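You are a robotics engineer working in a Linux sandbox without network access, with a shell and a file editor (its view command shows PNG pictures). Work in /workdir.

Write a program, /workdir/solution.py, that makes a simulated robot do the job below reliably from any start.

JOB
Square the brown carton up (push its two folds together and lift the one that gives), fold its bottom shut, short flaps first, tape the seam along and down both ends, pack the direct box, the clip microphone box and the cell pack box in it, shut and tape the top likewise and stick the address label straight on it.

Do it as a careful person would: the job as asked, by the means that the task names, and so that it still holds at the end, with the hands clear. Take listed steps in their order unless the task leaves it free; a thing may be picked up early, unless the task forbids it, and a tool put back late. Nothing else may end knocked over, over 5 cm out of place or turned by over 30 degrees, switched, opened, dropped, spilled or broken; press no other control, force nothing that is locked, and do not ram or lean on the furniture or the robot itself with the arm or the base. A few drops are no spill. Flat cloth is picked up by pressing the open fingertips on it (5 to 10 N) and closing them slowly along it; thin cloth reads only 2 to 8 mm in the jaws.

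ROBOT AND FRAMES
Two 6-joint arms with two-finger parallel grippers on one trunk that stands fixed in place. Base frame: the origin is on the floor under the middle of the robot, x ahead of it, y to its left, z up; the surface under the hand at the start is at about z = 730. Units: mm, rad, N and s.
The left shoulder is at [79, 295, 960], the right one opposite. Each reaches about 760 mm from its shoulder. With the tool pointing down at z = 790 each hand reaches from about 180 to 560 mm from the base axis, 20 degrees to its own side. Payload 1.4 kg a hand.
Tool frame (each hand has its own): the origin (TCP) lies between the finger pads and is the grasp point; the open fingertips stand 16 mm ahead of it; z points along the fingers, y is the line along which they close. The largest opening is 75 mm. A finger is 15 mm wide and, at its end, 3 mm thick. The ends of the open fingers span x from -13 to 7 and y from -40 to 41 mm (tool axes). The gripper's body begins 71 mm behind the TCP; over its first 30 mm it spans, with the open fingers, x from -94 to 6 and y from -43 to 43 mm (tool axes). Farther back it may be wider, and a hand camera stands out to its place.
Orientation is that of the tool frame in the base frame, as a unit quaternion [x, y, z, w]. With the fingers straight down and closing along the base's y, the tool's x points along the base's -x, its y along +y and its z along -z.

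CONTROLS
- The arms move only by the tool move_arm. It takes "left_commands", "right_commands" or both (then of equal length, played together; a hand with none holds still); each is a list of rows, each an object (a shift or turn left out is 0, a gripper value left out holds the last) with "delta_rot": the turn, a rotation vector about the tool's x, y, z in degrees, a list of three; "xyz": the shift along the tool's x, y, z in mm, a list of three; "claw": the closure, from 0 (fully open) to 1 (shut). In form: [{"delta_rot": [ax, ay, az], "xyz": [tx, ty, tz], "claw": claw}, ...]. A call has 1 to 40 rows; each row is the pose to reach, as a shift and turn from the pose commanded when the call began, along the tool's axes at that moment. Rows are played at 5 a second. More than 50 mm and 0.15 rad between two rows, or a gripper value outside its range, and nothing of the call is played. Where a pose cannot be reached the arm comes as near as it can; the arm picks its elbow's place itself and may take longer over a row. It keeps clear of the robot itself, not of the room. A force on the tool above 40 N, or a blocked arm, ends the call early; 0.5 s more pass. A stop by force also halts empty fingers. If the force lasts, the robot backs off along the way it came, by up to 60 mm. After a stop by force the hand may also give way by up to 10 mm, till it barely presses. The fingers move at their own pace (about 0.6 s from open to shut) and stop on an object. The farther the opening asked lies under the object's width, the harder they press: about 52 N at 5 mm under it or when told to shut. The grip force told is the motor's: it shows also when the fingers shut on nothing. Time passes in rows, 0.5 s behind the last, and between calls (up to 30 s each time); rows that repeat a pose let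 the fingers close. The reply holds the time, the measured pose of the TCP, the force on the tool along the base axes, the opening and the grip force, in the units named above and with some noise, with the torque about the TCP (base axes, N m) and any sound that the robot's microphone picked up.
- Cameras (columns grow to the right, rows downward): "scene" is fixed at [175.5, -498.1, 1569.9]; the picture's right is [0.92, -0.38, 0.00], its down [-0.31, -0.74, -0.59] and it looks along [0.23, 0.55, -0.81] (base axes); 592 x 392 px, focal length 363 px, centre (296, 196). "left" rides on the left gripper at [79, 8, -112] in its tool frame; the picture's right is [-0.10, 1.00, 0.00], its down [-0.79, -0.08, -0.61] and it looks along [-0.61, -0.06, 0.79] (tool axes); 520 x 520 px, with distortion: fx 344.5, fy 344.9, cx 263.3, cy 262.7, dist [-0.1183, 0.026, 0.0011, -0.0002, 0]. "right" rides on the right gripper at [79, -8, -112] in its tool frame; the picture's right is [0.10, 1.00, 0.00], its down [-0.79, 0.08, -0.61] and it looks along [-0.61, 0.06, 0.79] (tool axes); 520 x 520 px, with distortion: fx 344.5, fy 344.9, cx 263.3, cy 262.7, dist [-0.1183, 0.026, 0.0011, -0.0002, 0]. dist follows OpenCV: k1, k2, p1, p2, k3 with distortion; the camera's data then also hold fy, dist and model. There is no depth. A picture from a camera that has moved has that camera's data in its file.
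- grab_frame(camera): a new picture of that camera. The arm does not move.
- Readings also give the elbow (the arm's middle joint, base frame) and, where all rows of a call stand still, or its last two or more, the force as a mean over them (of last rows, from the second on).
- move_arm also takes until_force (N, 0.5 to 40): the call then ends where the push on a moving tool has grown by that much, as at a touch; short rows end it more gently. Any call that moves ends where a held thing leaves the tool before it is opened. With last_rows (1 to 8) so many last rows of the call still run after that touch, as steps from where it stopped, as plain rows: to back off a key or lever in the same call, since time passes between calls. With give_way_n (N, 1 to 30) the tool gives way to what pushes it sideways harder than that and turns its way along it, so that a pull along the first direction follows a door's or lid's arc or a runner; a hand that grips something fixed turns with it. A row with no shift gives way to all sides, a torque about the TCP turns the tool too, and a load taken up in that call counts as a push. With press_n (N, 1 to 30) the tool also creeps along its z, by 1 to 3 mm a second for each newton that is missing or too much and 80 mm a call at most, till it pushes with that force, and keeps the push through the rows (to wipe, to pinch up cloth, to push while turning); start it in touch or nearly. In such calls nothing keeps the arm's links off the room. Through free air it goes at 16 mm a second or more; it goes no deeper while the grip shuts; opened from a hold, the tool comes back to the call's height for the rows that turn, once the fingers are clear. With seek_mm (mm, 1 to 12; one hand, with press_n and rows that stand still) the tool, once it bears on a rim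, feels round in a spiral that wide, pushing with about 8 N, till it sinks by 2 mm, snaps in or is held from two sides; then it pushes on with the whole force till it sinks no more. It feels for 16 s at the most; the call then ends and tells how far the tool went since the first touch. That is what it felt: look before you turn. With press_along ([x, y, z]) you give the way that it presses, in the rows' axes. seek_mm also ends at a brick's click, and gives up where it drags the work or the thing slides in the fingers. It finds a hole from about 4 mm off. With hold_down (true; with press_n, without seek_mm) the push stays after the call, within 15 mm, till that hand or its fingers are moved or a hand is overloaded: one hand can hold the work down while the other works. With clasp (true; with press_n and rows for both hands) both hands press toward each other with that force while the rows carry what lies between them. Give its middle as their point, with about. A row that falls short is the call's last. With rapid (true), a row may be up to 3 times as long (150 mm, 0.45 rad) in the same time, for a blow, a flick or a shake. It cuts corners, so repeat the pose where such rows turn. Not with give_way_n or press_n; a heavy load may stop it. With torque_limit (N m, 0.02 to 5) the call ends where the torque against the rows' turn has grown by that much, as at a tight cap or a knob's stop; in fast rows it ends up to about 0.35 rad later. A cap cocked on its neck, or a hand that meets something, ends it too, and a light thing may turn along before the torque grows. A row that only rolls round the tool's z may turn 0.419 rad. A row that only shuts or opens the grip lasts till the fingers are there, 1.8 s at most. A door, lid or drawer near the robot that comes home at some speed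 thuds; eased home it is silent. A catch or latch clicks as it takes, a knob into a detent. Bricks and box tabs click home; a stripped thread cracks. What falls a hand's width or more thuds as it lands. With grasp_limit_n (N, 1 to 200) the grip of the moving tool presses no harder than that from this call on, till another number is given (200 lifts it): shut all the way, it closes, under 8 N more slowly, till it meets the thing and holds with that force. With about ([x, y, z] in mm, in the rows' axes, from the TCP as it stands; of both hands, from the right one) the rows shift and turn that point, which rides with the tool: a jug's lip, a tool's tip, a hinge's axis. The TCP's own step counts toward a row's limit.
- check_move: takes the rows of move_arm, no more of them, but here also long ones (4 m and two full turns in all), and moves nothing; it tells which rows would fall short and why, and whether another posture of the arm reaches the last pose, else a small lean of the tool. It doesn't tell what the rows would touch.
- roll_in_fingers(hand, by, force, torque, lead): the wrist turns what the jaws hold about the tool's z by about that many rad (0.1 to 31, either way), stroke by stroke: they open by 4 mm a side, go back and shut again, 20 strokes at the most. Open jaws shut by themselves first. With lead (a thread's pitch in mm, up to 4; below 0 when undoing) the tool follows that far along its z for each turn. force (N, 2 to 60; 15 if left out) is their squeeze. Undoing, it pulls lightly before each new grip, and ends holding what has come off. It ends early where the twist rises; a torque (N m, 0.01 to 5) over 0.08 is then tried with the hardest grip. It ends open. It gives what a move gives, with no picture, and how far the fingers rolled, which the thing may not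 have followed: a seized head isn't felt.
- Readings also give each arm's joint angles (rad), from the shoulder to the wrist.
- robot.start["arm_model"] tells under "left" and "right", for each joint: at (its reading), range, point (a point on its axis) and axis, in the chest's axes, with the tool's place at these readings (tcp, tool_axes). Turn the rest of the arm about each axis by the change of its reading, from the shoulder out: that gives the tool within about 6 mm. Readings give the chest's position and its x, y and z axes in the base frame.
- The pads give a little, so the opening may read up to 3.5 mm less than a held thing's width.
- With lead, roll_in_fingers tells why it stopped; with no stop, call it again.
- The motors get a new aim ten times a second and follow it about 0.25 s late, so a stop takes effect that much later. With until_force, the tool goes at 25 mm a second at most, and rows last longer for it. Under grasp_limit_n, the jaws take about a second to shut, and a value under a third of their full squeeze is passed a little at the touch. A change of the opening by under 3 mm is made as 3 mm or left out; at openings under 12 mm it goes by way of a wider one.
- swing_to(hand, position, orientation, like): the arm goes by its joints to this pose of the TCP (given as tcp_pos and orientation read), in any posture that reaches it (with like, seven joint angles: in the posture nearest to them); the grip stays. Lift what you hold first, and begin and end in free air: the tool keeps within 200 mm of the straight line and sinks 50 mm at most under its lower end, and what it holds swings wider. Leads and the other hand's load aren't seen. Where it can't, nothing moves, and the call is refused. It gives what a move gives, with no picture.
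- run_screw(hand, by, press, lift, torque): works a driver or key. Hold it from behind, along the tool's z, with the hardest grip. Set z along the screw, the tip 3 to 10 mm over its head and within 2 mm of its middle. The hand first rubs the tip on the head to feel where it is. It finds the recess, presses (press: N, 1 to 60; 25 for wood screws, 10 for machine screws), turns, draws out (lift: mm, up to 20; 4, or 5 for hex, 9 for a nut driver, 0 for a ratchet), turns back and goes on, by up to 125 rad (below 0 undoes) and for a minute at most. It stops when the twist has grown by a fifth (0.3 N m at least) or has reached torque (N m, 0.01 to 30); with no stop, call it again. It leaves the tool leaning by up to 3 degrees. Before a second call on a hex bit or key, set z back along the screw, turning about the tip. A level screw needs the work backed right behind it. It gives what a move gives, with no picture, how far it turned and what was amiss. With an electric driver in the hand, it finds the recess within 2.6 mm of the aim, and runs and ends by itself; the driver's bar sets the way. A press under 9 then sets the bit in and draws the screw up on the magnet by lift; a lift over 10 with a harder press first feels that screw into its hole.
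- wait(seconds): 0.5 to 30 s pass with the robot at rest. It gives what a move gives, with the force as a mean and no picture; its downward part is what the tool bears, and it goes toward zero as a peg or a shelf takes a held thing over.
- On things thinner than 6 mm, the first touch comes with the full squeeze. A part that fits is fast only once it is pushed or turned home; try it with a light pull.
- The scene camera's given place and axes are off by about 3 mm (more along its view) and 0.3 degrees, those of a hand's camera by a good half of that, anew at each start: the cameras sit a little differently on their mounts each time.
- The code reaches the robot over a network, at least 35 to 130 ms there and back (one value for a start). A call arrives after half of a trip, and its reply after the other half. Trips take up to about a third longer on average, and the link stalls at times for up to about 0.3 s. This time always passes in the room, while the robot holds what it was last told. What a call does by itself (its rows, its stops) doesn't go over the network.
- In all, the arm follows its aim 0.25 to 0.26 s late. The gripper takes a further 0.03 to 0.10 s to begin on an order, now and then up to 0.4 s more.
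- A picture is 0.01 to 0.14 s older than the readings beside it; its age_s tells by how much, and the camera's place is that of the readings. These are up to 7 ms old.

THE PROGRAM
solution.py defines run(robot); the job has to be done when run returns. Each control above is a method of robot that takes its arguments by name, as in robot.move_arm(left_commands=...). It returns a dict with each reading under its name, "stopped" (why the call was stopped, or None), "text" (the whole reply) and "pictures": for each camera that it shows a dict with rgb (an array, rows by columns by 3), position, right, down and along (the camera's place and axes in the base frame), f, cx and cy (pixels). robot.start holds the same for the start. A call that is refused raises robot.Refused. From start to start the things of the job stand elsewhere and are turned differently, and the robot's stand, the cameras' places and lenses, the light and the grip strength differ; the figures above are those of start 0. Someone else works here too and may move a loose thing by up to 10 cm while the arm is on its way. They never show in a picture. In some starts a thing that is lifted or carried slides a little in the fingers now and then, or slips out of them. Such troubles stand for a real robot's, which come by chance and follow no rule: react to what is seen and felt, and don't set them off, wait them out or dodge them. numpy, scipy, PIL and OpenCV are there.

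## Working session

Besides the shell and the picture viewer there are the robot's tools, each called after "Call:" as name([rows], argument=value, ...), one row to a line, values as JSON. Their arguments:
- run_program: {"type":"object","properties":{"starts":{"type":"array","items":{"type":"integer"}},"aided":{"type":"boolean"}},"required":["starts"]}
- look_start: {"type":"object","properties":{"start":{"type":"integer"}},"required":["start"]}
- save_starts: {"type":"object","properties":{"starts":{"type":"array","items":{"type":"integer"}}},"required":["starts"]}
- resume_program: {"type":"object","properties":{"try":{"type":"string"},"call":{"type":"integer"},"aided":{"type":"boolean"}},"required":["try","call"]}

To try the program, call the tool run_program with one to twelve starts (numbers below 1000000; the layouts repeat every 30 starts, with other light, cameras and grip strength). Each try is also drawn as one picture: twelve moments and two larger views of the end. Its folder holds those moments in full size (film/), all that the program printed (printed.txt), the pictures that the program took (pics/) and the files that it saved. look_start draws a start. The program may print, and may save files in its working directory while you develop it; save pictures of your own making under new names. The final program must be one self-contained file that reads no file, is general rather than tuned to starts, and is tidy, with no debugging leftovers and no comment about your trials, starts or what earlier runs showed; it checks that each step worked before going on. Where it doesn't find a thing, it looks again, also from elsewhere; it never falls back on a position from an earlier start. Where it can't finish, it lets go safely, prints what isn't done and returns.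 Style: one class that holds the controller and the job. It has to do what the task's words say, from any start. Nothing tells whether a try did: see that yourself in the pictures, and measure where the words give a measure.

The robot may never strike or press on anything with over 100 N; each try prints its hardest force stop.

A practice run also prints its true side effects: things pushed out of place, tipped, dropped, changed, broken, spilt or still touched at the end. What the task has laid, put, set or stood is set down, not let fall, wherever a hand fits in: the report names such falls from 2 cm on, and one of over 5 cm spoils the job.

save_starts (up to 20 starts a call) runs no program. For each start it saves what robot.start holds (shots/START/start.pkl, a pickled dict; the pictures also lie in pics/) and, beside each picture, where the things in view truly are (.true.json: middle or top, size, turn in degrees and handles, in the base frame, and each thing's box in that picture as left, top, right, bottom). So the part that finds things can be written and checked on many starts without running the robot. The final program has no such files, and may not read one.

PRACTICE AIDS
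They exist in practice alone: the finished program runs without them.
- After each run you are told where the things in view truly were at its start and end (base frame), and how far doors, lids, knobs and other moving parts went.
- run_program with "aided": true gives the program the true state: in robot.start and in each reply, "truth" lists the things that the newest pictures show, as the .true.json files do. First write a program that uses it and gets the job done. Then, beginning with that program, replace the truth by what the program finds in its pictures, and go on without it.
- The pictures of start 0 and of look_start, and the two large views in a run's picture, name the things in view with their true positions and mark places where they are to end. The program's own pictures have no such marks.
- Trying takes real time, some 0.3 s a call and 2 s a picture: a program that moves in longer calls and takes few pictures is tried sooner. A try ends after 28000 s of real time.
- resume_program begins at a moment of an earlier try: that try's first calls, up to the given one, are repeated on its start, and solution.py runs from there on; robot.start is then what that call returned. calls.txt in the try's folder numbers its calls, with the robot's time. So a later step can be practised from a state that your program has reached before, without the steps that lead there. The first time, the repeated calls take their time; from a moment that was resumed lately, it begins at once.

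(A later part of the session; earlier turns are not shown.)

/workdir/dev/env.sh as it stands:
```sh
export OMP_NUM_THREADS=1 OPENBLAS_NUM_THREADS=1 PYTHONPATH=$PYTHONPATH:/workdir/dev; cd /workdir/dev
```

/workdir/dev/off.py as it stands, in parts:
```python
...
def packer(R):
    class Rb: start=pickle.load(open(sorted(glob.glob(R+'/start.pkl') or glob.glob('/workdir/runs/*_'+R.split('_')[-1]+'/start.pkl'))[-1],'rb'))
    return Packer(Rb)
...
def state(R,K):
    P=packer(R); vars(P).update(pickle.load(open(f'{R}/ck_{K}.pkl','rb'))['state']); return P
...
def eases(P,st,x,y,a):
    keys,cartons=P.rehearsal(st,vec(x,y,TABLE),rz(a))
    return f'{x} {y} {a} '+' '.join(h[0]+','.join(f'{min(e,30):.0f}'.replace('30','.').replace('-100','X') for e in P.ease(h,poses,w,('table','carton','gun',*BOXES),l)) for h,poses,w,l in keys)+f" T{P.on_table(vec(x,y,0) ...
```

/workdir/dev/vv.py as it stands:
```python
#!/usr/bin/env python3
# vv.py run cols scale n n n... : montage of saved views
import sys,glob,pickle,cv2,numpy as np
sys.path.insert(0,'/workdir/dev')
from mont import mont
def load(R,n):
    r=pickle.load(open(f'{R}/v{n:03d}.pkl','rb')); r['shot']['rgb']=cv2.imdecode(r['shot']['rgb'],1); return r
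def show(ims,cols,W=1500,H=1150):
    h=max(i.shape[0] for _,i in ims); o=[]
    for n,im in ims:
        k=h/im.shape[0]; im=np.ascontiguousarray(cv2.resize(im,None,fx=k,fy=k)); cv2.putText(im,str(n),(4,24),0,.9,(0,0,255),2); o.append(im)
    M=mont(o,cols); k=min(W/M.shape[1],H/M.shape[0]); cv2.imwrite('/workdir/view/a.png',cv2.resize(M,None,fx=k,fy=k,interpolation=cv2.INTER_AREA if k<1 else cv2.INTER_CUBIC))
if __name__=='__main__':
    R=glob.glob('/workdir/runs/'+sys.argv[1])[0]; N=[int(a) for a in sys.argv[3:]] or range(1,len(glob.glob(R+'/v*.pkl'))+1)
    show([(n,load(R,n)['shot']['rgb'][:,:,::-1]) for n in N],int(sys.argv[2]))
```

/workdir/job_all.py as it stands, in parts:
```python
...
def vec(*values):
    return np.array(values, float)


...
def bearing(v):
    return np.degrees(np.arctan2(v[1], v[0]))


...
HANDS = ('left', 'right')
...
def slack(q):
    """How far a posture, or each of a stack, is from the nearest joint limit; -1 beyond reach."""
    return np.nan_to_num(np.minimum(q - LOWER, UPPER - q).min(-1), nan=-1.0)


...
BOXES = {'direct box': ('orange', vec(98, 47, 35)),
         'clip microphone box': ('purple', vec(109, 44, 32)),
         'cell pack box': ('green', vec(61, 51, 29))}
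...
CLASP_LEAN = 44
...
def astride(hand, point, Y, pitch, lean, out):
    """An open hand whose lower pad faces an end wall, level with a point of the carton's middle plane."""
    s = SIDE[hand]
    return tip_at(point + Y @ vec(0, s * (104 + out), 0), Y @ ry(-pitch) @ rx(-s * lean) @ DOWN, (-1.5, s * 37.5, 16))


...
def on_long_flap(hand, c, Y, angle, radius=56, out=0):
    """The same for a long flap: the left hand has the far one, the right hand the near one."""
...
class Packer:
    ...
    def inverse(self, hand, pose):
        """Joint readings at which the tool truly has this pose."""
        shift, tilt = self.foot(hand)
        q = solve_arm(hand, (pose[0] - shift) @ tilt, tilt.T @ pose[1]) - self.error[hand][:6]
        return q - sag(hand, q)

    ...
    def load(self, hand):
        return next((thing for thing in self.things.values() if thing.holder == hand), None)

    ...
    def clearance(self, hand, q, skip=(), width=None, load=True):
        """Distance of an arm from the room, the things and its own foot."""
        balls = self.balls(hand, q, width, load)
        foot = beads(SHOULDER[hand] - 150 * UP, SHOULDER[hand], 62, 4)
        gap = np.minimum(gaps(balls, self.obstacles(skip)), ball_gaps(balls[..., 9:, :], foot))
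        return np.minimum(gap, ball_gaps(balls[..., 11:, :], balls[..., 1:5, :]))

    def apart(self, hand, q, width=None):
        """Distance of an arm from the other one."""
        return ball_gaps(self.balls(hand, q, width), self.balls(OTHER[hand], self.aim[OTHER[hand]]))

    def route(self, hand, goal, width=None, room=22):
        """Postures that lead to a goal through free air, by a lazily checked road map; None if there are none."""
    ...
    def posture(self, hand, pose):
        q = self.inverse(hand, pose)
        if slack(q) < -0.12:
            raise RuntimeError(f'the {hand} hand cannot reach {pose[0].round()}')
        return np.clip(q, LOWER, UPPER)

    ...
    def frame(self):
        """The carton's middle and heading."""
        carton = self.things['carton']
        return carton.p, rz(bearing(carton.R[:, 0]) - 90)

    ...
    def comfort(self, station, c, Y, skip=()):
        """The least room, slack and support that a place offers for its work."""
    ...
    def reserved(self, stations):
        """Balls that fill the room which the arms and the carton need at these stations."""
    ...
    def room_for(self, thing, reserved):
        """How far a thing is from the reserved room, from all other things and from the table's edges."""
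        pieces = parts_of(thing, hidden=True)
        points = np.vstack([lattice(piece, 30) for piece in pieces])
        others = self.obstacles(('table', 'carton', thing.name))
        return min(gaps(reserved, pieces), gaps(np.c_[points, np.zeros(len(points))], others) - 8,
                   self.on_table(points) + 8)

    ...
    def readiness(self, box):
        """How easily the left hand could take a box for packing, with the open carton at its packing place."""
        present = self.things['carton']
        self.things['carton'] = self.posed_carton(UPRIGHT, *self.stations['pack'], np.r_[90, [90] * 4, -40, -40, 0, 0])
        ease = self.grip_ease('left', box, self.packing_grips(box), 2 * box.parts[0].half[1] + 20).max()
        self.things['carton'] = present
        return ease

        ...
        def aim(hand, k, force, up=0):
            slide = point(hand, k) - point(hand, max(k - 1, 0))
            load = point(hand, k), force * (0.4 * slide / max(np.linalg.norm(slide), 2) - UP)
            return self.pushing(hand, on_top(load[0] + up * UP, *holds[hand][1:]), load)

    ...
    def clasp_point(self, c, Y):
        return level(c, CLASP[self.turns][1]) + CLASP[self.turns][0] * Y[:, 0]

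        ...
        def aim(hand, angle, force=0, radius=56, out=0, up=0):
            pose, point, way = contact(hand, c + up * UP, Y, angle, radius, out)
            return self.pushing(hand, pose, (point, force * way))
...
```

View /workdir/view/a.png

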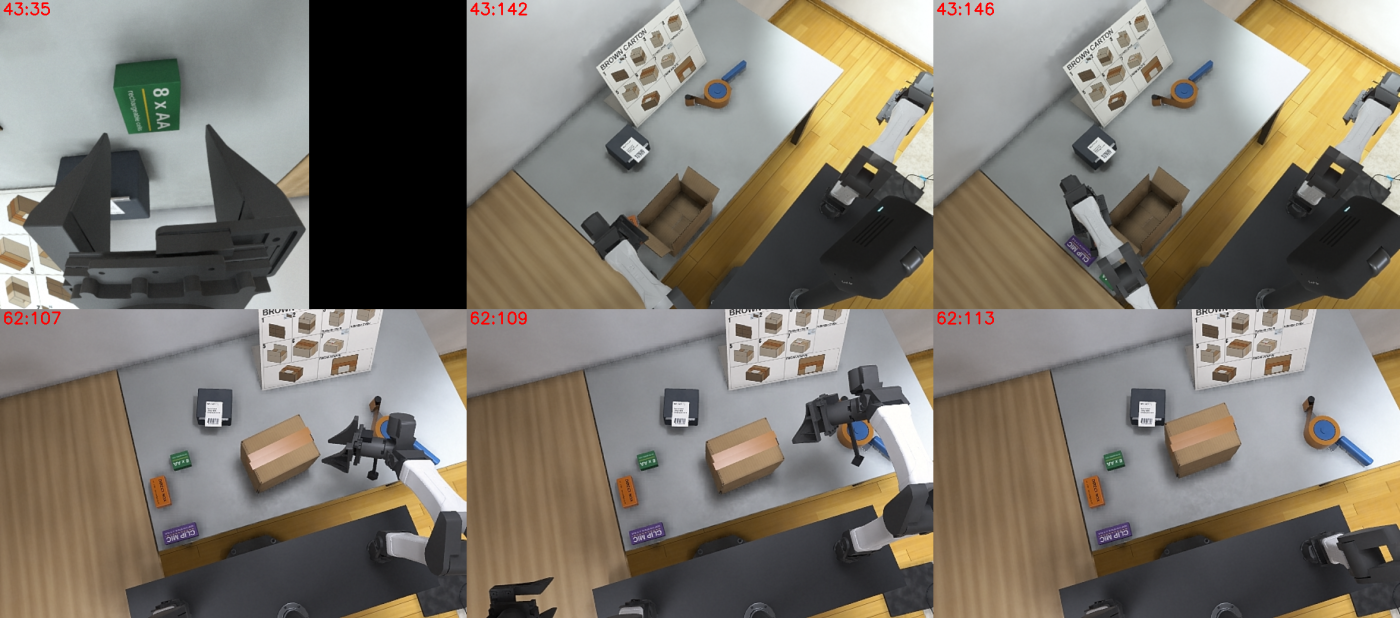

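```bash
. /workdir/dev/env.sh; ls ../runs/082_start{43,61,62,47,49}/ck_*|tr '\n' ' '|sed 's/..\/runs\/082_//g'; cat > /tmp/a.py <<'E'
from off import *
R='/workdir/runs/082_start43'
P=state(R,5)
for n in BOXES:
    b=P.things[n]; print(n,b.p,bearing(b.R[:,0]),'ready',P.readiness(b),'room',P.room_for(b,P.reserved(['pack'])))
print('table',P.table.p,bearing(P.table.R[:,0]))
for n in (35,145,146):
    r=load(R,n)['reply']; print(n,{k:v for k,v in r.items() if k.startswith('left')})
import pickle
for f in sorted(glob.glob(R+'/ck_t*')): 
    s=pickle.load(open(f,'rb'))['state']; r=s['reply']; print(f[-12:],{k:v for k,v in r.items() if k.startswith('left')})
R='/workdir/runs/082_start61'
P=packer(R); vars(P).update(pickle.load(open(sorted(glob.glob(R+'/ck_t*'))[0],'rb'))['state'])
c,Y=P.frame(); print(c,bearing(Y[:,0]),P.comfort('tape',c,Y),P.comfort('tape',*P.stations['tape']))
for a in((0,80,30),(0,56,30),(0,56,18),(0,56,2),(45,),(90,)): q=P.inverse('left',on_long_flap('left',c,Y,*a)[0]); print(a,np.round(q,2).tolist(),slack(q))
R='/workdir/runs/082_start62'
P=state(R,4); c,Y=P.frame()
for h in HANDS:
    pose=astride(h,P.clasp_point(c,Y)+Y@vec(-.3*22,0,80),Y,62,CLASP_LEAN,22); q=P.posture(h,pose); print(h,slack(q),P.clearance(h,q,width=75),P.apart(h,q,75)); 
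    print([P.route(h,q,75,r) is not None for r in (22,22,22,8)]); P.aim[h]=q; P.width[h]=75
E
python3 /tmp/a.py
```

```text
start43/ck_0.pkl start43/ck_1.pkl start43/ck_2.pkl start43/ck_3.pkl start43/ck_4.pkl start43/ck_5.pkl start43/ck_t330.pkl start43/ck_t358.pkl start43/ck_t402.pkl start43/ck_t434.pkl start43/ck_t495.pkl start43/ck_t670.pkl start43/ck_t697.pkl start43/ck_t777.pkl start47/ck_0.pkl start47/ck_1.pkl start47/ck_2.pkl start47/ck_3.pkl start47/ck_4.pkl start47/ck_5.pkl start47/ck_t331.pkl start47/ck_t358.pkl start47/ck_t402.pkl start47/ck_t434.pkl start47/ck_t576.pkl start47/ck_t604.pkl start47/ck_t682.pkl start47/ck_t720.pkl start47/ck_t748.pkl start47/ck_t798.pkl start47/ck_t802.pkl start47/ck_t804.pkl start49/ck_0.pkl start49/ck_1.pkl start49/ck_2.pkl start49/ck_3.pkl start49/ck_4.pkl start49/ck_5.pkl start49/ck_t326.pkl start49/ck_t354.pkl start49/ck_t397.pkl start49/ck_t429.pkl start49/ck_t566.pkl start49/ck_t594.pkl start49/ck_t670.pkl start49/ck_t704.pkl start49/ck_t755.pkl start49/ck_t787.pkl start49/ck_t807.pkl start61/ck_0.pkl start61/ck_1.pkl start61/ck_2.pkl start61/ck_3.pkl start61/ck_t322.pkl start61/ck_t350.pkl start61/ck_t392.pkl start61/ck_t406.pkl start61/ck_t409.pkl start61/ck_t411.pkl start62/ck_0.pkl start62/ck_1.pkl start62/ck_2.pkl start62/ck_3.pkl start62/ck_4.pkl start62/ck_5.pkl start62/ck_t368.pkl start62/ck_t397.pkl start62/ck_t440.pkl start62/ck_t473.pkl start62/ck_t614.pkl start62/ck_t648.pkl start62/ck_t732.pkl start62/ck_t784.pkl start62/ck_t841.pkl start62/ck_t897.pkl direct box [528.8 171.6 747.5] 150.14034927173225 ready -12.766729480382004 room 9.404120920329547
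clip microphone box [530.  261.6 746. ] -0.0035476449497321328 ready 7.9705461076866015 room 15.643780972639782
cell pack box [386.9 260.3 744.5] -0.13025742185584002 ready 7.829947766118448 room 17.388399287935904
table [339.4 295.2 730. ] 0.16342066451751866
35 {'left_tcp_pos': [588.9, 40.5, 819.7], 'left_orientation': [0.0, 0.974, -0.034, 0.224], 'left_contact_force': [4.1, -1.5, -1.2], 'left_mean force': [-2.4, 0.82, -0.16], 'left_wrist_torque': [-0.01, 0.03, 0.01], 'left_width': 70.6, 'left_gripper_force': 0.2, 'left_joint angles': [0.463, 1.257, 0.0, 0.499, 0.948, 1.707, 0.433], 'left_elbow': [303.0, 179.2, 1041.1], "left joints allow a turn about the tool's z of": [0.349, -1.571]}
145 {'left_tcp_pos': [508.7, 183.2, 847.4], 'left_orientation': [0.246, 0.968, -0.019, 0.038], 'left_contact_force': [3.4, 6.4, 20.7], 'left_mean force': [2.14, 5.95, 19.54], 'left_wrist_torque': [-1.36, 0.26, 0.13], 'left_width': 66.0, 'left_gripper_force': 0.0, 'left_joint angles': [0.262, 0.962, 0.0, 0.93, 1.173, 1.532, -0.232], 'left_elbow': [288.1, 239.0, 1111.1], "left joints allow a turn about the tool's z of": [1.745, -2.269]}
146 {'left_tcp_pos': [506.0, 181.9, 850.3], 'left_orientation': [0.255, 0.965, -0.036, 0.041], 'left_contact_force': [2.5, -0.7, 6.1], 'left_wrist_torque': [-0.13, 0.15, 0.03], 'left_width': 66.7, 'left_gripper_force': 0.0, 'left_joint angles': [0.257, 0.935, 0.0, 0.967, 1.157, 1.497, -0.258], 'left_elbow': [284.8, 241.0, 1117.0]}Traceback (most recent call last):
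  File "/tmp/a.py", line 11, in <module>
    s=pickle.load(open(f,'rb'))['state']; r=s['reply']; print(f[-12:],{k:v for k,v in r.items() if k.startswith('left')})
                                            ~^^^^^^^^^
KeyError: 'reply'
```

```bash
. /workdir/dev/env.sh; python3 - <<'E'
s=open('/tmp/a.py').read()
s=s[:s.index("R='/workdir/runs/082_start43'")]+s[s.index("R='/workdir/runs/082_start61'"):]
open('/tmp/a.py','w').write(s)
E
python3 /tmp/a.py; cat dbg.py | cut -c1-260
```

```text
[476.4 -87.2 804.4] -0.4296652033108188 -100.0 9.588366731676246
(0, 80, 30) [nan, nan, nan, nan, nan, nan] -1.0
(0, 56, 30) [0.46, 1.13, 0.55, 0.69, 0.74, -0.95] 0.1948320512447127
(0, 56, 18) [0.47, 1.02, 0.75, 0.59, 0.75, -0.93] 0.3932831607328008
(0, 56, 2) [0.48, 0.93, 0.94, 0.49, 0.76, -0.92] 0.5589046515884191
(45,) [0.55, 0.77, 1.19, 0.43, 0.88, -0.91] 0.6839837256584689
(90,) [0.58, 0.74, 1.41, 0.23, 0.9, -0.88] 0.6997042773843913
left 0.5639150367638819 33.83676598875723 277.08006154581864
[True, True, True, True]
right 0.2947019844045136 36.608518598640536 140.12638753708745
[True, True, True, True]


# ================================================================ dev only
import os, sys, pickle, base64, zlib, time, traceback
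np.set_printoptions(suppress=True, linewidth=200, precision=1)
if os.path.exists('.link'): sys.stdout = open('log.txt', 'w', buffering=1)
KNOWN = {'stops so far', 'stopped', 'text', 't', 'truth', 'pictures', 'chest position', 'chest axes', 'heard'} | {h + k for h in HANDS for k in ('_tcp_pos', '_orientation', '_contact_force', '_wrist_torque', '_width', '_gripper_force', '_joint angles', '_elbow
class Dbg(Packer):
    npic = 0; truth = {}; fresh = {}
    def mount(self, hand): return None if STATE else super().mount(hand)
    def log(self, *a): print(f"[{self.reply['t']:.0f}]", *a)
    def call(self, control, **a):
        r = super().call(control, **a)
        ex = {k: v for k, v in r.items() if k not in KNOWN and 'joints allow' not in k and 'mean force' not in k}
        if r.get('stopped'): self.log('STOP', str(r['stopped'])[:150], [f.name for f in traceback.extract_stack()[-7:-2]])
        elif ex: self.log('EXTRA', str(ex)[:200], [f.name for f in traceback.extract_stack()[-7:-2]])
        return r
    def picture(self, camera):
        r = self.robot.grab_frame(camera=camera); self.npic += 1
        self.fresh = {t['name']: t for t in r.get('truth', [])}; self.truth = {**self.truth, **self.fresh}
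        self.seen = {**(self.seen if getattr(self, 'seen_t', 0) == self.reply['t'] else {}), **self.fresh}; self.seen_t = self.reply['t']
        shot = r['pictures'][camera]
        rec = dict(camera=camera, shot={**shot, 'rgb': cv2.imencode('.png', shot['rgb'])[1]}, reply={k: v for k, v in self.reply.items() if k not in ('pictures', 'truth', 'text')}, truth=self.fresh, error=copy.deepcopy(self.error), things=copy.deepcopy(self.th
        pickle.dump(rec, open(f'v{self.npic:03d}.pkl', 'wb'))
        v = self.view_of(camera, shot); v.n = self.npic
        return v
    def carton_truth(self, T):
        a = 90
        for n, f in (('left wall', lambda v: v), ('right wall', lambda v: v), ('back wall', lambda v: 180 - v)):
            if 'brown carton ' + n in T: a = f(T['brown carton ' + n]['now'])
        e = vec(-cos(a), sin(a), 0); O = {'front': vec(0, -2, 0), 'back': vec(0, 2, 0), 'left': 2 * np.cross(e, UP), 'right': -2 * np.cross(e, UP)}
        M = []; Q = []; s = f'a{a:.0f}'
        for w, m in {'left': vec(100, 0, 0), 'right': vec(-100, 0, 0), 'front': -70 * e, 'back': 70 * e}.items():
            t = T.get('brown carton' if w == 'front' else f'brown carton {w} wall')
            if t: M.append(m + O[w]); Q.append(t['centre'])
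            for end, sg in (('top', 1), ('bottom', -1)):
                t = T.get(f'brown carton {w} {end} flap')
                if t: M.append(m + O[w] + vec(0, 0, sg * (51 if w in ('front', 'back') else 47))); Q.append(t['pivot'])
        for end in ('bottom', 'top'): s += ' ' + end[0] + '/'.join(f"{T[k]['now']:.0f}" if k in T else '?' for k in [f'brown carton {w} {end} flap' for w in ('left', 'right', 'front', 'back')])
        M = np.array(M); Q = np.array(Q, float)
        if len(M) < 3: return None, None, s
        R = Rotation.align_vectors(Q - Q.mean(0), M - M.mean(0))[0].as_matrix(); return Q.mean(0) - R @ M.mean(0), R, s
    def versus(self, thing):
        T = self.seen; o = f'{fmt(thing.p)}'
        if thing.name == 'carton':
            p, R, s = self.carton_truth(T); o += f" y{bearing(thing.R[:, 0]) - 90:.0f} s{thing.shape[0]:.0f}"
            if p is not None: o += f" e{fmt(thing.p - p)}{fmt(np.degrees(turn_between(np.eye(3), thing.R @ R.T)))} {s}"
        elif NAMES.get(thing.name, thing.name) in T:
            t = T[NAMES.get(thing.name, thing.name)]; o += f" e{fmt(thing.p - t['centre'])}"
            if not thing.holder: o += f" {wrap(bearing(thing.R[:, 0]) - t['yaw'], 180):.0f} tilt{t.get('tilt')}"
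        return o
    def place(self, thing, views, *a, **k):
        old = thing.p; r = super().place(thing, views, *a, **k)
        if VERBOSE or (not r and len(views) > 1) or (r and thing.name == 'carton') or np.linalg.norm(thing.p - old) > 5:
            self.log(' see', thing.name[:6], ','.join(f'{v.camera[0]}{v.n}' for v in views), 'ok' if r else 'NO', f'm{thing.match:.2f} d{thing.doubt:.1f}', self.versus(thing))
        return r
    def check_grip(self, hand):
        t = self.load(hand); old = t.grip; super().check_grip(hand)
        p, R = compose(t.grip, invert(old)); self.log(' grip', t.name[:6], f'v{self.npic} m{t.match:.2f} d{t.doubt:.1f} by{fmt(t.grip[0] - old[0])} {np.degrees(np.linalg.norm(turn_between(np.eye(3), R))):.0f}deg', self.versus(t))
    def roll(self, *stages):
        for st in stages:
            n = len(self.sounds); super().roll(st)
            if not ROLL: continue
            (c, Y), g = self.frame(), self.things['gun']; T = {t['name']: t for t in self.reply.get('truth', [])}; o = ''
            p, R, s = self.carton_truth(T); t = T.get('blue tape gun')
            if t and p is not None:
                a = unit(np.array(t['centre']) - t['handles'][0]); b = g.R @ unit(vec(93.5, 17.8, 0))
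                r = t['centre'] + turn(np.cross(b, a)) @ g.R @ ROLLER; Yt = rz(bearing(R[:, 0]) - 90)
                o = f'true{fmt((r - p) @ Yt - 54 * UP)} C{fmt(p)}y{bearing(Yt[:, 0]):.0f} {s[s.find(" ") + 1:]}'
            self.log('  roll', st[:2], fmt((g.p + g.R @ ROLLER - c) @ Y - 54 * UP), o, ''.join(self.sounds[n:])[:30])
    def in_carton(self, name):
        r = super().in_carton(name); self.log(' in_carton', name, r, self.versus(self.things[name])); return r
    def lagging(self, *a):
        r = super().lagging(*a); self.log(f' lag {r:.1f}'); return r
    def checkpoint(self, name):
        s = {k: v for k, v in vars(self).items() if k not in ('robot', 'reply', 'truth', 'fresh', 'seen')}
        pickle.dump(dict(t=self.reply['t'], state=s), open(f'ck_{name}.pkl', 'wb'))
    def attempt(self, name, step):
        names = [n for n, _ in self.steps()] + ['put the tape gun back']
        if name in names:
            k = names.index(name)
            if k < self.first: return True
            if k >= LAST: raise SystemExit
            self.first = k; self.checkpoint(k); self.log('==', k, name, f'cpu{time.process_time():.0f}')
        def run():
            try: step()
            except RuntimeError as e:
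                self.log('TROUBLE', e, [f.name for f in traceback.extract_tb(e.__traceback__)[1:]]); self.troubles += 1
                self.picture('scene')
                if self.troubles > TROUBLES: raise SystemExit
                raise
        return super().attempt(name, run)
    first = 0; troubles = 0; seen = {}
NAMES = {'gun': 'blue tape gun', 'feeder': 'label feeder', 'label': 'address label'}
VERBOSE = False; ROLL = False; LAST = 99; TROUBLES = 0
def fmt(v): return '(' + ' '.join(f'{x:.0f}'.replace('-0', '0') if abs(x) < .5 else f'{x:.0f}' for x in v) + ')'
def traced(name):
    def f(self, *a, **k):
        if name in 'tape tip_by_flap tip_by_clasp pack_box fold_short_flaps fold_long_flaps'.split(): self.checkpoint(f"t{self.reply['t']:.0f}")
        self.log(name, *[x if isinstance(x, str) else fmt(x[0]) for x in a if isinstance(x, str) or (isinstance(x, tuple) and len(x) == 2 and name != 'take')])
        return getattr(Packer, name)(self, *a, **k)
    setattr(Dbg, name, f)
for n in 'drag pick_label lay_label take set_down raise_fold tip_by_flap tip_by_clasp slide fold_short_flaps fold_long_flaps bend_flaps_out tape pack_box lay_tape recover views_around'.split(): traced(n)
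def main(robot):
    d = Dbg(robot)
    if STATE: vars(d).update(pickle.loads(zlib.decompress(base64.b64decode(STATE)))['state']); d.troubles = 0
    else: pickle.dump(dict(robot.start), open('start.pkl', 'wb'))
    return d
```

```bash
. /workdir/dev/env.sh; awk '{print}' ../runs/082_start62/calls.txt | grep -n "" | sed -n '/ 61[0-9]\./,/ 63[5-9]\./p' | cut -c1-200 | head -30; head -3 ../runs/082_start62/calls.txt | cut -c1-200; cat > /tmp/a.py <<'E'
from off import *
R='/workdir/runs/082_start61'
P=state(R,'t392')
c,Y=P.frame(); print(c,bearing(Y[:,0]),P.comfort('tape',c,Y),P.comfort('tape',*P.stations['tape']))
for a in((0,80,30),(0,56,30),(0,56,18),(0,56,2),(45,),(90,)): q=P.inverse('left',on_long_flap('left',c,Y,*a)[0]); print(a,np.round(q,2).tolist(),slack(q))
print(eases(P,'tape',423,-128,-3))
E
python3 /tmp/a.py; sed -n '/^def chain/,/^def slack/p' ../src/a_geometry.py; sed -n 110,135p ../src/a_geometry.py
```

```text
332:332 611.5 s move_arm
333:333 613.1 s move_arm
334:334 614.5 s move_arm
335:335 614.6 s grab_frame
336:336 614.7 s grab_frame
337:337 615.0 s grab_frame
338:338 620.5 s move_arm
339:339 626.6 s move_arm
340:340 627.4 s swing_to
341:341 632.6 s move_arm
342:342 633.9 s move_arm
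343:343 634.0 s grab_frame
344:344 634.1 s grab_frame
345:345 636.9 s move_arm
1 3.2 s move_arm
2 6.4 s move_arm
3 6.5 s grab_frame
[ 427.4 -132.2  851. ] -3.4696435788617634 -100.0 9.588366731676246
(0, 80, 30) [nan, nan, nan, nan, nan, nan] -1.0
(0, 56, 30) [0.57, 1.05, 0.53, 0.75, 0.78, -0.88] 0.16815763489685087
(0, 56, 18) [0.58, 0.94, 0.73, 0.64, 0.79, -0.87] 0.3668823618527913
(0, 56, 2) [0.6, 0.85, 0.91, 0.55, 0.8, -0.85] 0.5466157722697255
(45,) [0.68, 0.7, 1.13, 0.52, 0.93, -0.84] 0.7284725292004208
(90,) [0.71, 0.65, 1.38, 0.31, 0.95, -0.81] 0.7469726487952628
423 -128 -3 l.,.,.,10,. r20,.,.,.,. l.,.,. r.,.,.,29,18,16,16 l.,.,.,.,. r20,.,.,.,. l.,. r24,. l.,.,. r16,20,.,29,18,16,15 l.,. r17,21 r10,18 r10 T181
def chain(hand, q):
    """Joint points, joint axes, TCP and tool axes of the nominal arm; q may be a stack of postures."""
    s = SIDE[hand]
    a = np.moveaxis(np.degrees(q), -1, 0)
    yaw = rz(-s * a[0])
    upper = yaw @ ry(a[1])
    fore = upper @ ry(a[2] - 90)
    pitched = fore @ ry(a[3] - 90)
    swung = pitched @ rx(s * (a[4] - 90))
    R = swung @ rz(s * a[5]) @ DOWN
    shoulder = SHOULDER[hand] + yaw @ vec(20, 0, 0)
    elbow = shoulder + upper @ vec(0, 0, 264)
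    knuckle = elbow + fore @ vec(245, 0, 60)
    wrist = knuckle + pitched @ vec(0, 0, -74)
    points = np.stack([SHOULDER[hand] + 0 * wrist, shoulder, elbow, knuckle, wrist, wrist], -2)
    axes = np.stack([-s * yaw[..., 2]] + [yaw[..., 1]] * 3 + [s * pitched[..., 0], s * swung[..., 2]], -2)
    return points, axes, wrist - R @ WRIST, R


def sag(hand, q):
    """How far the arm's own weight bends it at each joint, beyond what the motors read."""
    points, axes, p, R = chain(hand, q)
    masses = ((points[..., 2, :], 6, 2), (points[..., 3, :], 7, 3), (points[..., 4, :], 4, 5),
              (p + R @ vec(-5, 0, -72), 9, 6))
    lever = sum((centre[..., None, :] - points) * (weight * (np.arange(6) < joints))[:, None]
                for centre, weight, joints in masses) / 1000
    return BENDING * (axes[..., 1] * lever[..., 0] - axes[..., 0] * lever[..., 1])


def solve_arm(hand, p, R):
    """Joint angles of the nominal arm for a pose or a stack of poses; NaN beyond its reach."""
    s = SIDE[hand]
    x, y, z = np.moveaxis(p + R @ WRIST - SHOULDER[hand], -1, 0)
    yaw = np.arctan2(y, x)
    M = rz(-np.degrees(yaw)) @ R @ DOWN
    swing = np.arcsin(np.clip(-M[..., 1, 2], -1, 1))
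    pitch = np.arctan2(M[..., 0, 2], M[..., 2, 2])
    N = rx(-np.degrees(swing)) @ ry(-np.degrees(pitch)) @ M
    out, up = np.hypot(x, y) - 20 + 74 * np.sin(pitch), z + 74 * np.cos(pitch)
    fore = np.hypot(245, 60)
    cosine = (out ** 2 + up ** 2 - 264 ** 2 - fore ** 2) / (2 * 264 * fore)
    bend = np.arccos(np.where(np.abs(cosine) <= 1, cosine, np.nan))
    q2 = np.arctan2(out, up) - np.arctan2(fore * np.sin(bend), 264 + fore * cosine)
    q3 = bend + np.arctan2(60, 245)
    q4 = wrap(pitch + np.pi - q2 - q3, 2 * np.pi)
    return np.stack([-s * yaw, q2, q3, q4, np.pi / 2 + s * swing, s * np.arctan2(N[..., 1, 0], N[..., 0, 0])], -1)


def slack(q):
# ------------------------------------------------------------------------------------------------ robot

UP = vec(0, 0, 1)
DOWN = np.diag([-1.0, 1.0, -1.0])
TABLE = 730.0
HANDS = ('left', 'right')
SIDE = {'left': 1, 'right': -1}
OTHER = {'left': 'right', 'right': 'left'}
SHOULDER = {hand: vec(60, 300 * SIDE[hand], 960) for hand in HANDS}
WIDEST = 75.0
WRIST = vec(-44, 0, -166.3)
LOWER = vec(-2.58, -1.53, 0.36, -1.535, 0.2, -2.058)
UPPER = vec(3.01, 2.05, 3.05, 1.535, 2.94, 2.058)
STIFFNESS = vec(300, 300, 300, 13, 13.3, 10)
BENDING = vec(0, 1.3, 1.6, 3.7, 3.9, 6) / 1000
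FLEX = 0.35
# Spread of what the readings miss: joint zeros, tilt and shift of the arm's foot, turn and shift of its camera.
ARM_SPREAD = np.r_[0.01, 0.01, 0.015, 0.05, 0.03, 0.03, 0.004, 0.01, 0.001, 14, 4, 4, [0.002] * 3, 1.2, 1.2, 2]
SCENE_SPREAD = np.r_[[0.004] * 3, 2, 2, 3]


def chain(hand, q):
    """Joint points, joint axes, TCP and tool axes of the nominal arm; q may be a stack of postures."""
    s = SIDE[hand]
    a = np.moveaxis(np.degrees(q), -1, 0)
    yaw = rz(-s * a[0])
```

```bash
cd /workdir; sed -n 88,104p runs/082_start47/log.txt | cut -c1-170; echo; sed -n 81,95p runs/082_start49/log.txt | cut -c1-170; echo;  sed -n '52,66p;82,92p' runs/082_start43/log.txt | cut -c1-170; sed -n '/^BOXES/,$p' src/a_geometry.py
```

```text
[737]  grip clip m v139 m0.93 d5.0 by(0 0 0) 0deg (447 7 941) e(5 1 0)
[748]  in_carton clip microphone box True (446 10 754) e(1 0 1) -0 tilt0
[748] pack_box cell pack box
[748] take left cell pack box
[759]  grip cell p v143 m0.94 d3.5 by(0 0 0) 0deg (532 232 776) e(3 1 0)
[761] STOP stopped in row 7 (left hand): the held thing left the tool; the commanded pose is now the measured one ['f', 'pack_box', 'approach', 'travel', 'follow']
[763] TROUBLE a move was stopped: stopped in row 7 (left hand): the held thing left the tool; the commanded pose is now the measured one ['pack', 'f', 'pack_box', 'approa
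Trying to pack the boxes: a move was stopped: stopped in row 7 (left hand): the held thing left the tool; the commanded pose is now the measured one.
[763] recover
[772]  see carton s145 ok m0.97 d1.4 (427 46 783) y-1 s87
[777]  in_carton cell pack box False (594 183 744) e(-48 6 -0) 70 tilt0
[777] views_around
[798]  see cell p l147,r148,s149 ok m0.95 d2.3 (644 178 744) e(2 1 -0) 1 tilt0
[798]  see cell p l147,r148,s149 ok m0.57 d3.2 (635 182 756) e(-7 5 10) -4 tilt0
[798]  see carton s150 ok m0.97 d1.3 (427 46 783) y-1 s87
[798] pack_box cell pack box
[798] take left cell pack box

[704] pack_box clip microphone box
[704] take left clip microphone box
[716] STOP stopped in row 6 (left hand): the held thing left the tool; the commanded pose is now the measured one ['f', 'pack_box', 'f', 'take', 'move']
[717] TROUBLE a move was stopped: stopped in row 6 (left hand): the held thing left the tool; the commanded pose is now the measured one ['pack', 'f', 'pack_box', 'f', 't
Trying to pack the boxes: a move was stopped: stopped in row 6 (left hand): the held thing left the tool; the commanded pose is now the measured one.
[717] recover
[728]  see carton s125 ok m0.76 d1.2 (415 22 783) y-8 s86
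[734]  in_carton clip microphone box False (530 227 746) e(-5 -9 0) -1 tilt0
[734] views_around
[755]  see clip m l127,r128,s129 ok m0.96 d0.9 (534 237 746) e(-1 1 0) -1 tilt0
[755]  see clip m l127,r128,s129 ok m0.46 d1.2 (535 234 752) e(0 -2 6) -0 tilt0
[755]  see carton s130 ok m0.75 d1.3 (415 22 783) y-8 s86
[755] pack_box clip microphone box
[755] take left clip microphone box
[762]  see clip m s131,l132 ok m0.72 d1.4 (602 180 746) e(-2 3 0) -0 tilt0

[440] views_around
[449] take right gun
[459] STOP stopped in row 6 (right hand): the held thing left the tool; the commanded pose is now the measured one ['f', 'tape', 'f', 'take', 'move']
[461] TROUBLE a move was stopped: stopped in row 6 (right hand): the held thing left the tool; the commanded pose is now the measured one ['shut_bottom', 'shut', 'f', 'ta
Trying to shut and tape the bottom: a move was stopped: stopped in row 6 (right hand): the held thing left the tool; the commanded pose is now the measured one.
[461] recover
[469]  see carton s82 ok m0.88 d1.6 (444 -127 851) y3 s87
[469] views_around
[474]  see carton s85 ok m0.91 d1.6 (444 -127 851) y3 s87
[474]  see carton s86 ok m0.92 d1.6 (444 -127 851) y3 s87
[474] slide (440 -122 730)
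[485]  see carton s87,l88,r89 ok m0.85 d1.1 (443 -123 851) y3 s87 e(-4 4 0)(0 0 0) a87 b89/89/53/53 t1/0/1/0
[495]  see carton s90,l91,r92 ok m0.88 d1.1 (445 -121 851) y-1 s87 e(-3 4 0)(0 0 0) a88 b89/89/53/53 t1/0/-0/?
[495]  see carton s93,l94,r95 ok m0.89 d0.9 (445 -123 851) y-0 s88 e(-3 3 0)(0 0 1) a88 b89/89/53/53 t1/0/-0/?
[495] tape
[646] set_down right (474 -602 759)
[653] STOP stopped in row 28 (right hand): the held thing left the tool; the commanded pose is now the measured one ['tape', 'f', 'set_down', 'travel', 'follow']
[655] TROUBLE a move was stopped: stopped in row 28 (right hand): the held thing left the tool; the commanded pose is now the measured one ['shut_bottom', 'shut', 'f', 't
Trying to shut and tape the bottom: a move was stopped: stopped in row 28 (right hand): the held thing left the tool; the commanded pose is now the measured one.
[655] recover
[663]  see carton s116 ok m0.97 d1.6 (439 -127 851) y0 s89
[663] views_around
[670]  see gun r117,s118 ok m0.87 d1.4 (667 -485 759)
[670]  see carton s119 ok m0.97 d1.6 (439 -127 851) y1 s88
[670]  see carton s120 ok m0.97 d1.6 (439 -127 851) y1 s88
[670]  see carton s121 ok m0.97 d1.4 (439 -127 851) y0 s88
BOXES = {'direct box': ('orange', vec(98, 47, 35)),
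         'clip microphone box': ('purple', vec(109, 44, 32)),
         'cell pack box': ('green', vec(61, 51, 29))}
ROLLER = vec(141.5, -50.5, 0)
GUN = [part((38, 9, -0.5), (53, 53, 24), sides=20), part((-86.5, -18.5, 0), (17.5, 13, 62.5), ry(90), sides=8)]
GUN_NOSE = [part((95, -35, 0), (58, 27, 28))]
FEEDER = [part((0, 4, -0.5), (59.5, 55, 37))]
FEEDER_LIP = [part((0, -55, 35), (45, 4, 2)), part((0, -70, 30), (31, 16, 12))]
LABEL = [part((0, 0, 0), (28, 45, 0.3))]
LABEL_ON_FEEDER = vec(0, -38, 37.5)
LEAFLET = [part((0, 0, 0), (2, 210, 148), ry(27))]
LEAFLET_STAND = [part((20, 0, -8), (20, 228, 148), ry(27))]
PLATFORM = [part((-135, 0, 426), (300, 440, 426)), part((0, 0, 1200), (80, 70, 500))]
TABLE_TOP = part((700, 0, TABLE - 200), (900, 1500, 200))

# The carton's own x runs along its seams, y from its front to its back wall and z from its bottom to its top.
# Its shape is the angle between its walls, then the angles of its flaps: two short and two long at each end.
SHEAR, BOTTOM, TOP = 0, 1, 5
ON_ITS_FRONT = np.array([[0.0, 0, 1], [1, 0, 0], [0, 1, 0]])
LYING, INVERTED, LYING_AGAIN, UPRIGHT = range(4)


def carton_parts(shape):
    across = vec(-cos(shape[SHEAR]), sin(shape[SHEAR]), 0)
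    along = vec(1, 0, 0)
    walls = [(side * 100 * along, side * np.cross(across, UP), 70, 47) for side in (1, -1)]
    walls += [(side * 70 * across, side * vec(0, 1, 0), 102, 51) for side in (-1, 1)]
    pieces = []
    for index, (middle, out, length, height) in enumerate(walls):
        R = np.array([out, np.cross(UP, out), UP]).T
        pieces.append(part(middle + 2 * out, (2, length, height), R))
        for end, first in ((-1, BOTTOM), (1, TOP)):
            folded = R @ ry(-end * shape[first + index])
            hinge = middle + 2 * out + end * height * UP
            pieces.append(part(hinge + end * 35 * folded[:, 2], (2, length - 3, 35), folded))
    return pieces


def parts_of(thing, hidden=False):
    """The parts of a thing in the base frame; with hidden, also those that do not bear its colour."""
    pieces = thing.parts if thing.shape is None else carton_parts(thing.shape)
    return [part(thing.p + thing.R @ piece.centre, piece.half, thing.R @ piece.R, piece.sides)
            for piece in pieces + (thing.extra if hidden else [])]


def points_of(thing):
    return np.vstack([corners(piece) for piece in parts_of(thing)])


def new_thing(name, colour, parts, height, shape=None, extra=()):
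    return SimpleNamespace(name=name, colour=colour, parts=parts, extra=list(extra), shape=shape,
                           height=height, p=vec(0, 0, TABLE + height), R=np.eye(3), match=0.0, doubt=np.inf,
                           holder=None, grip=None, girth=0.0, origin=None)
```

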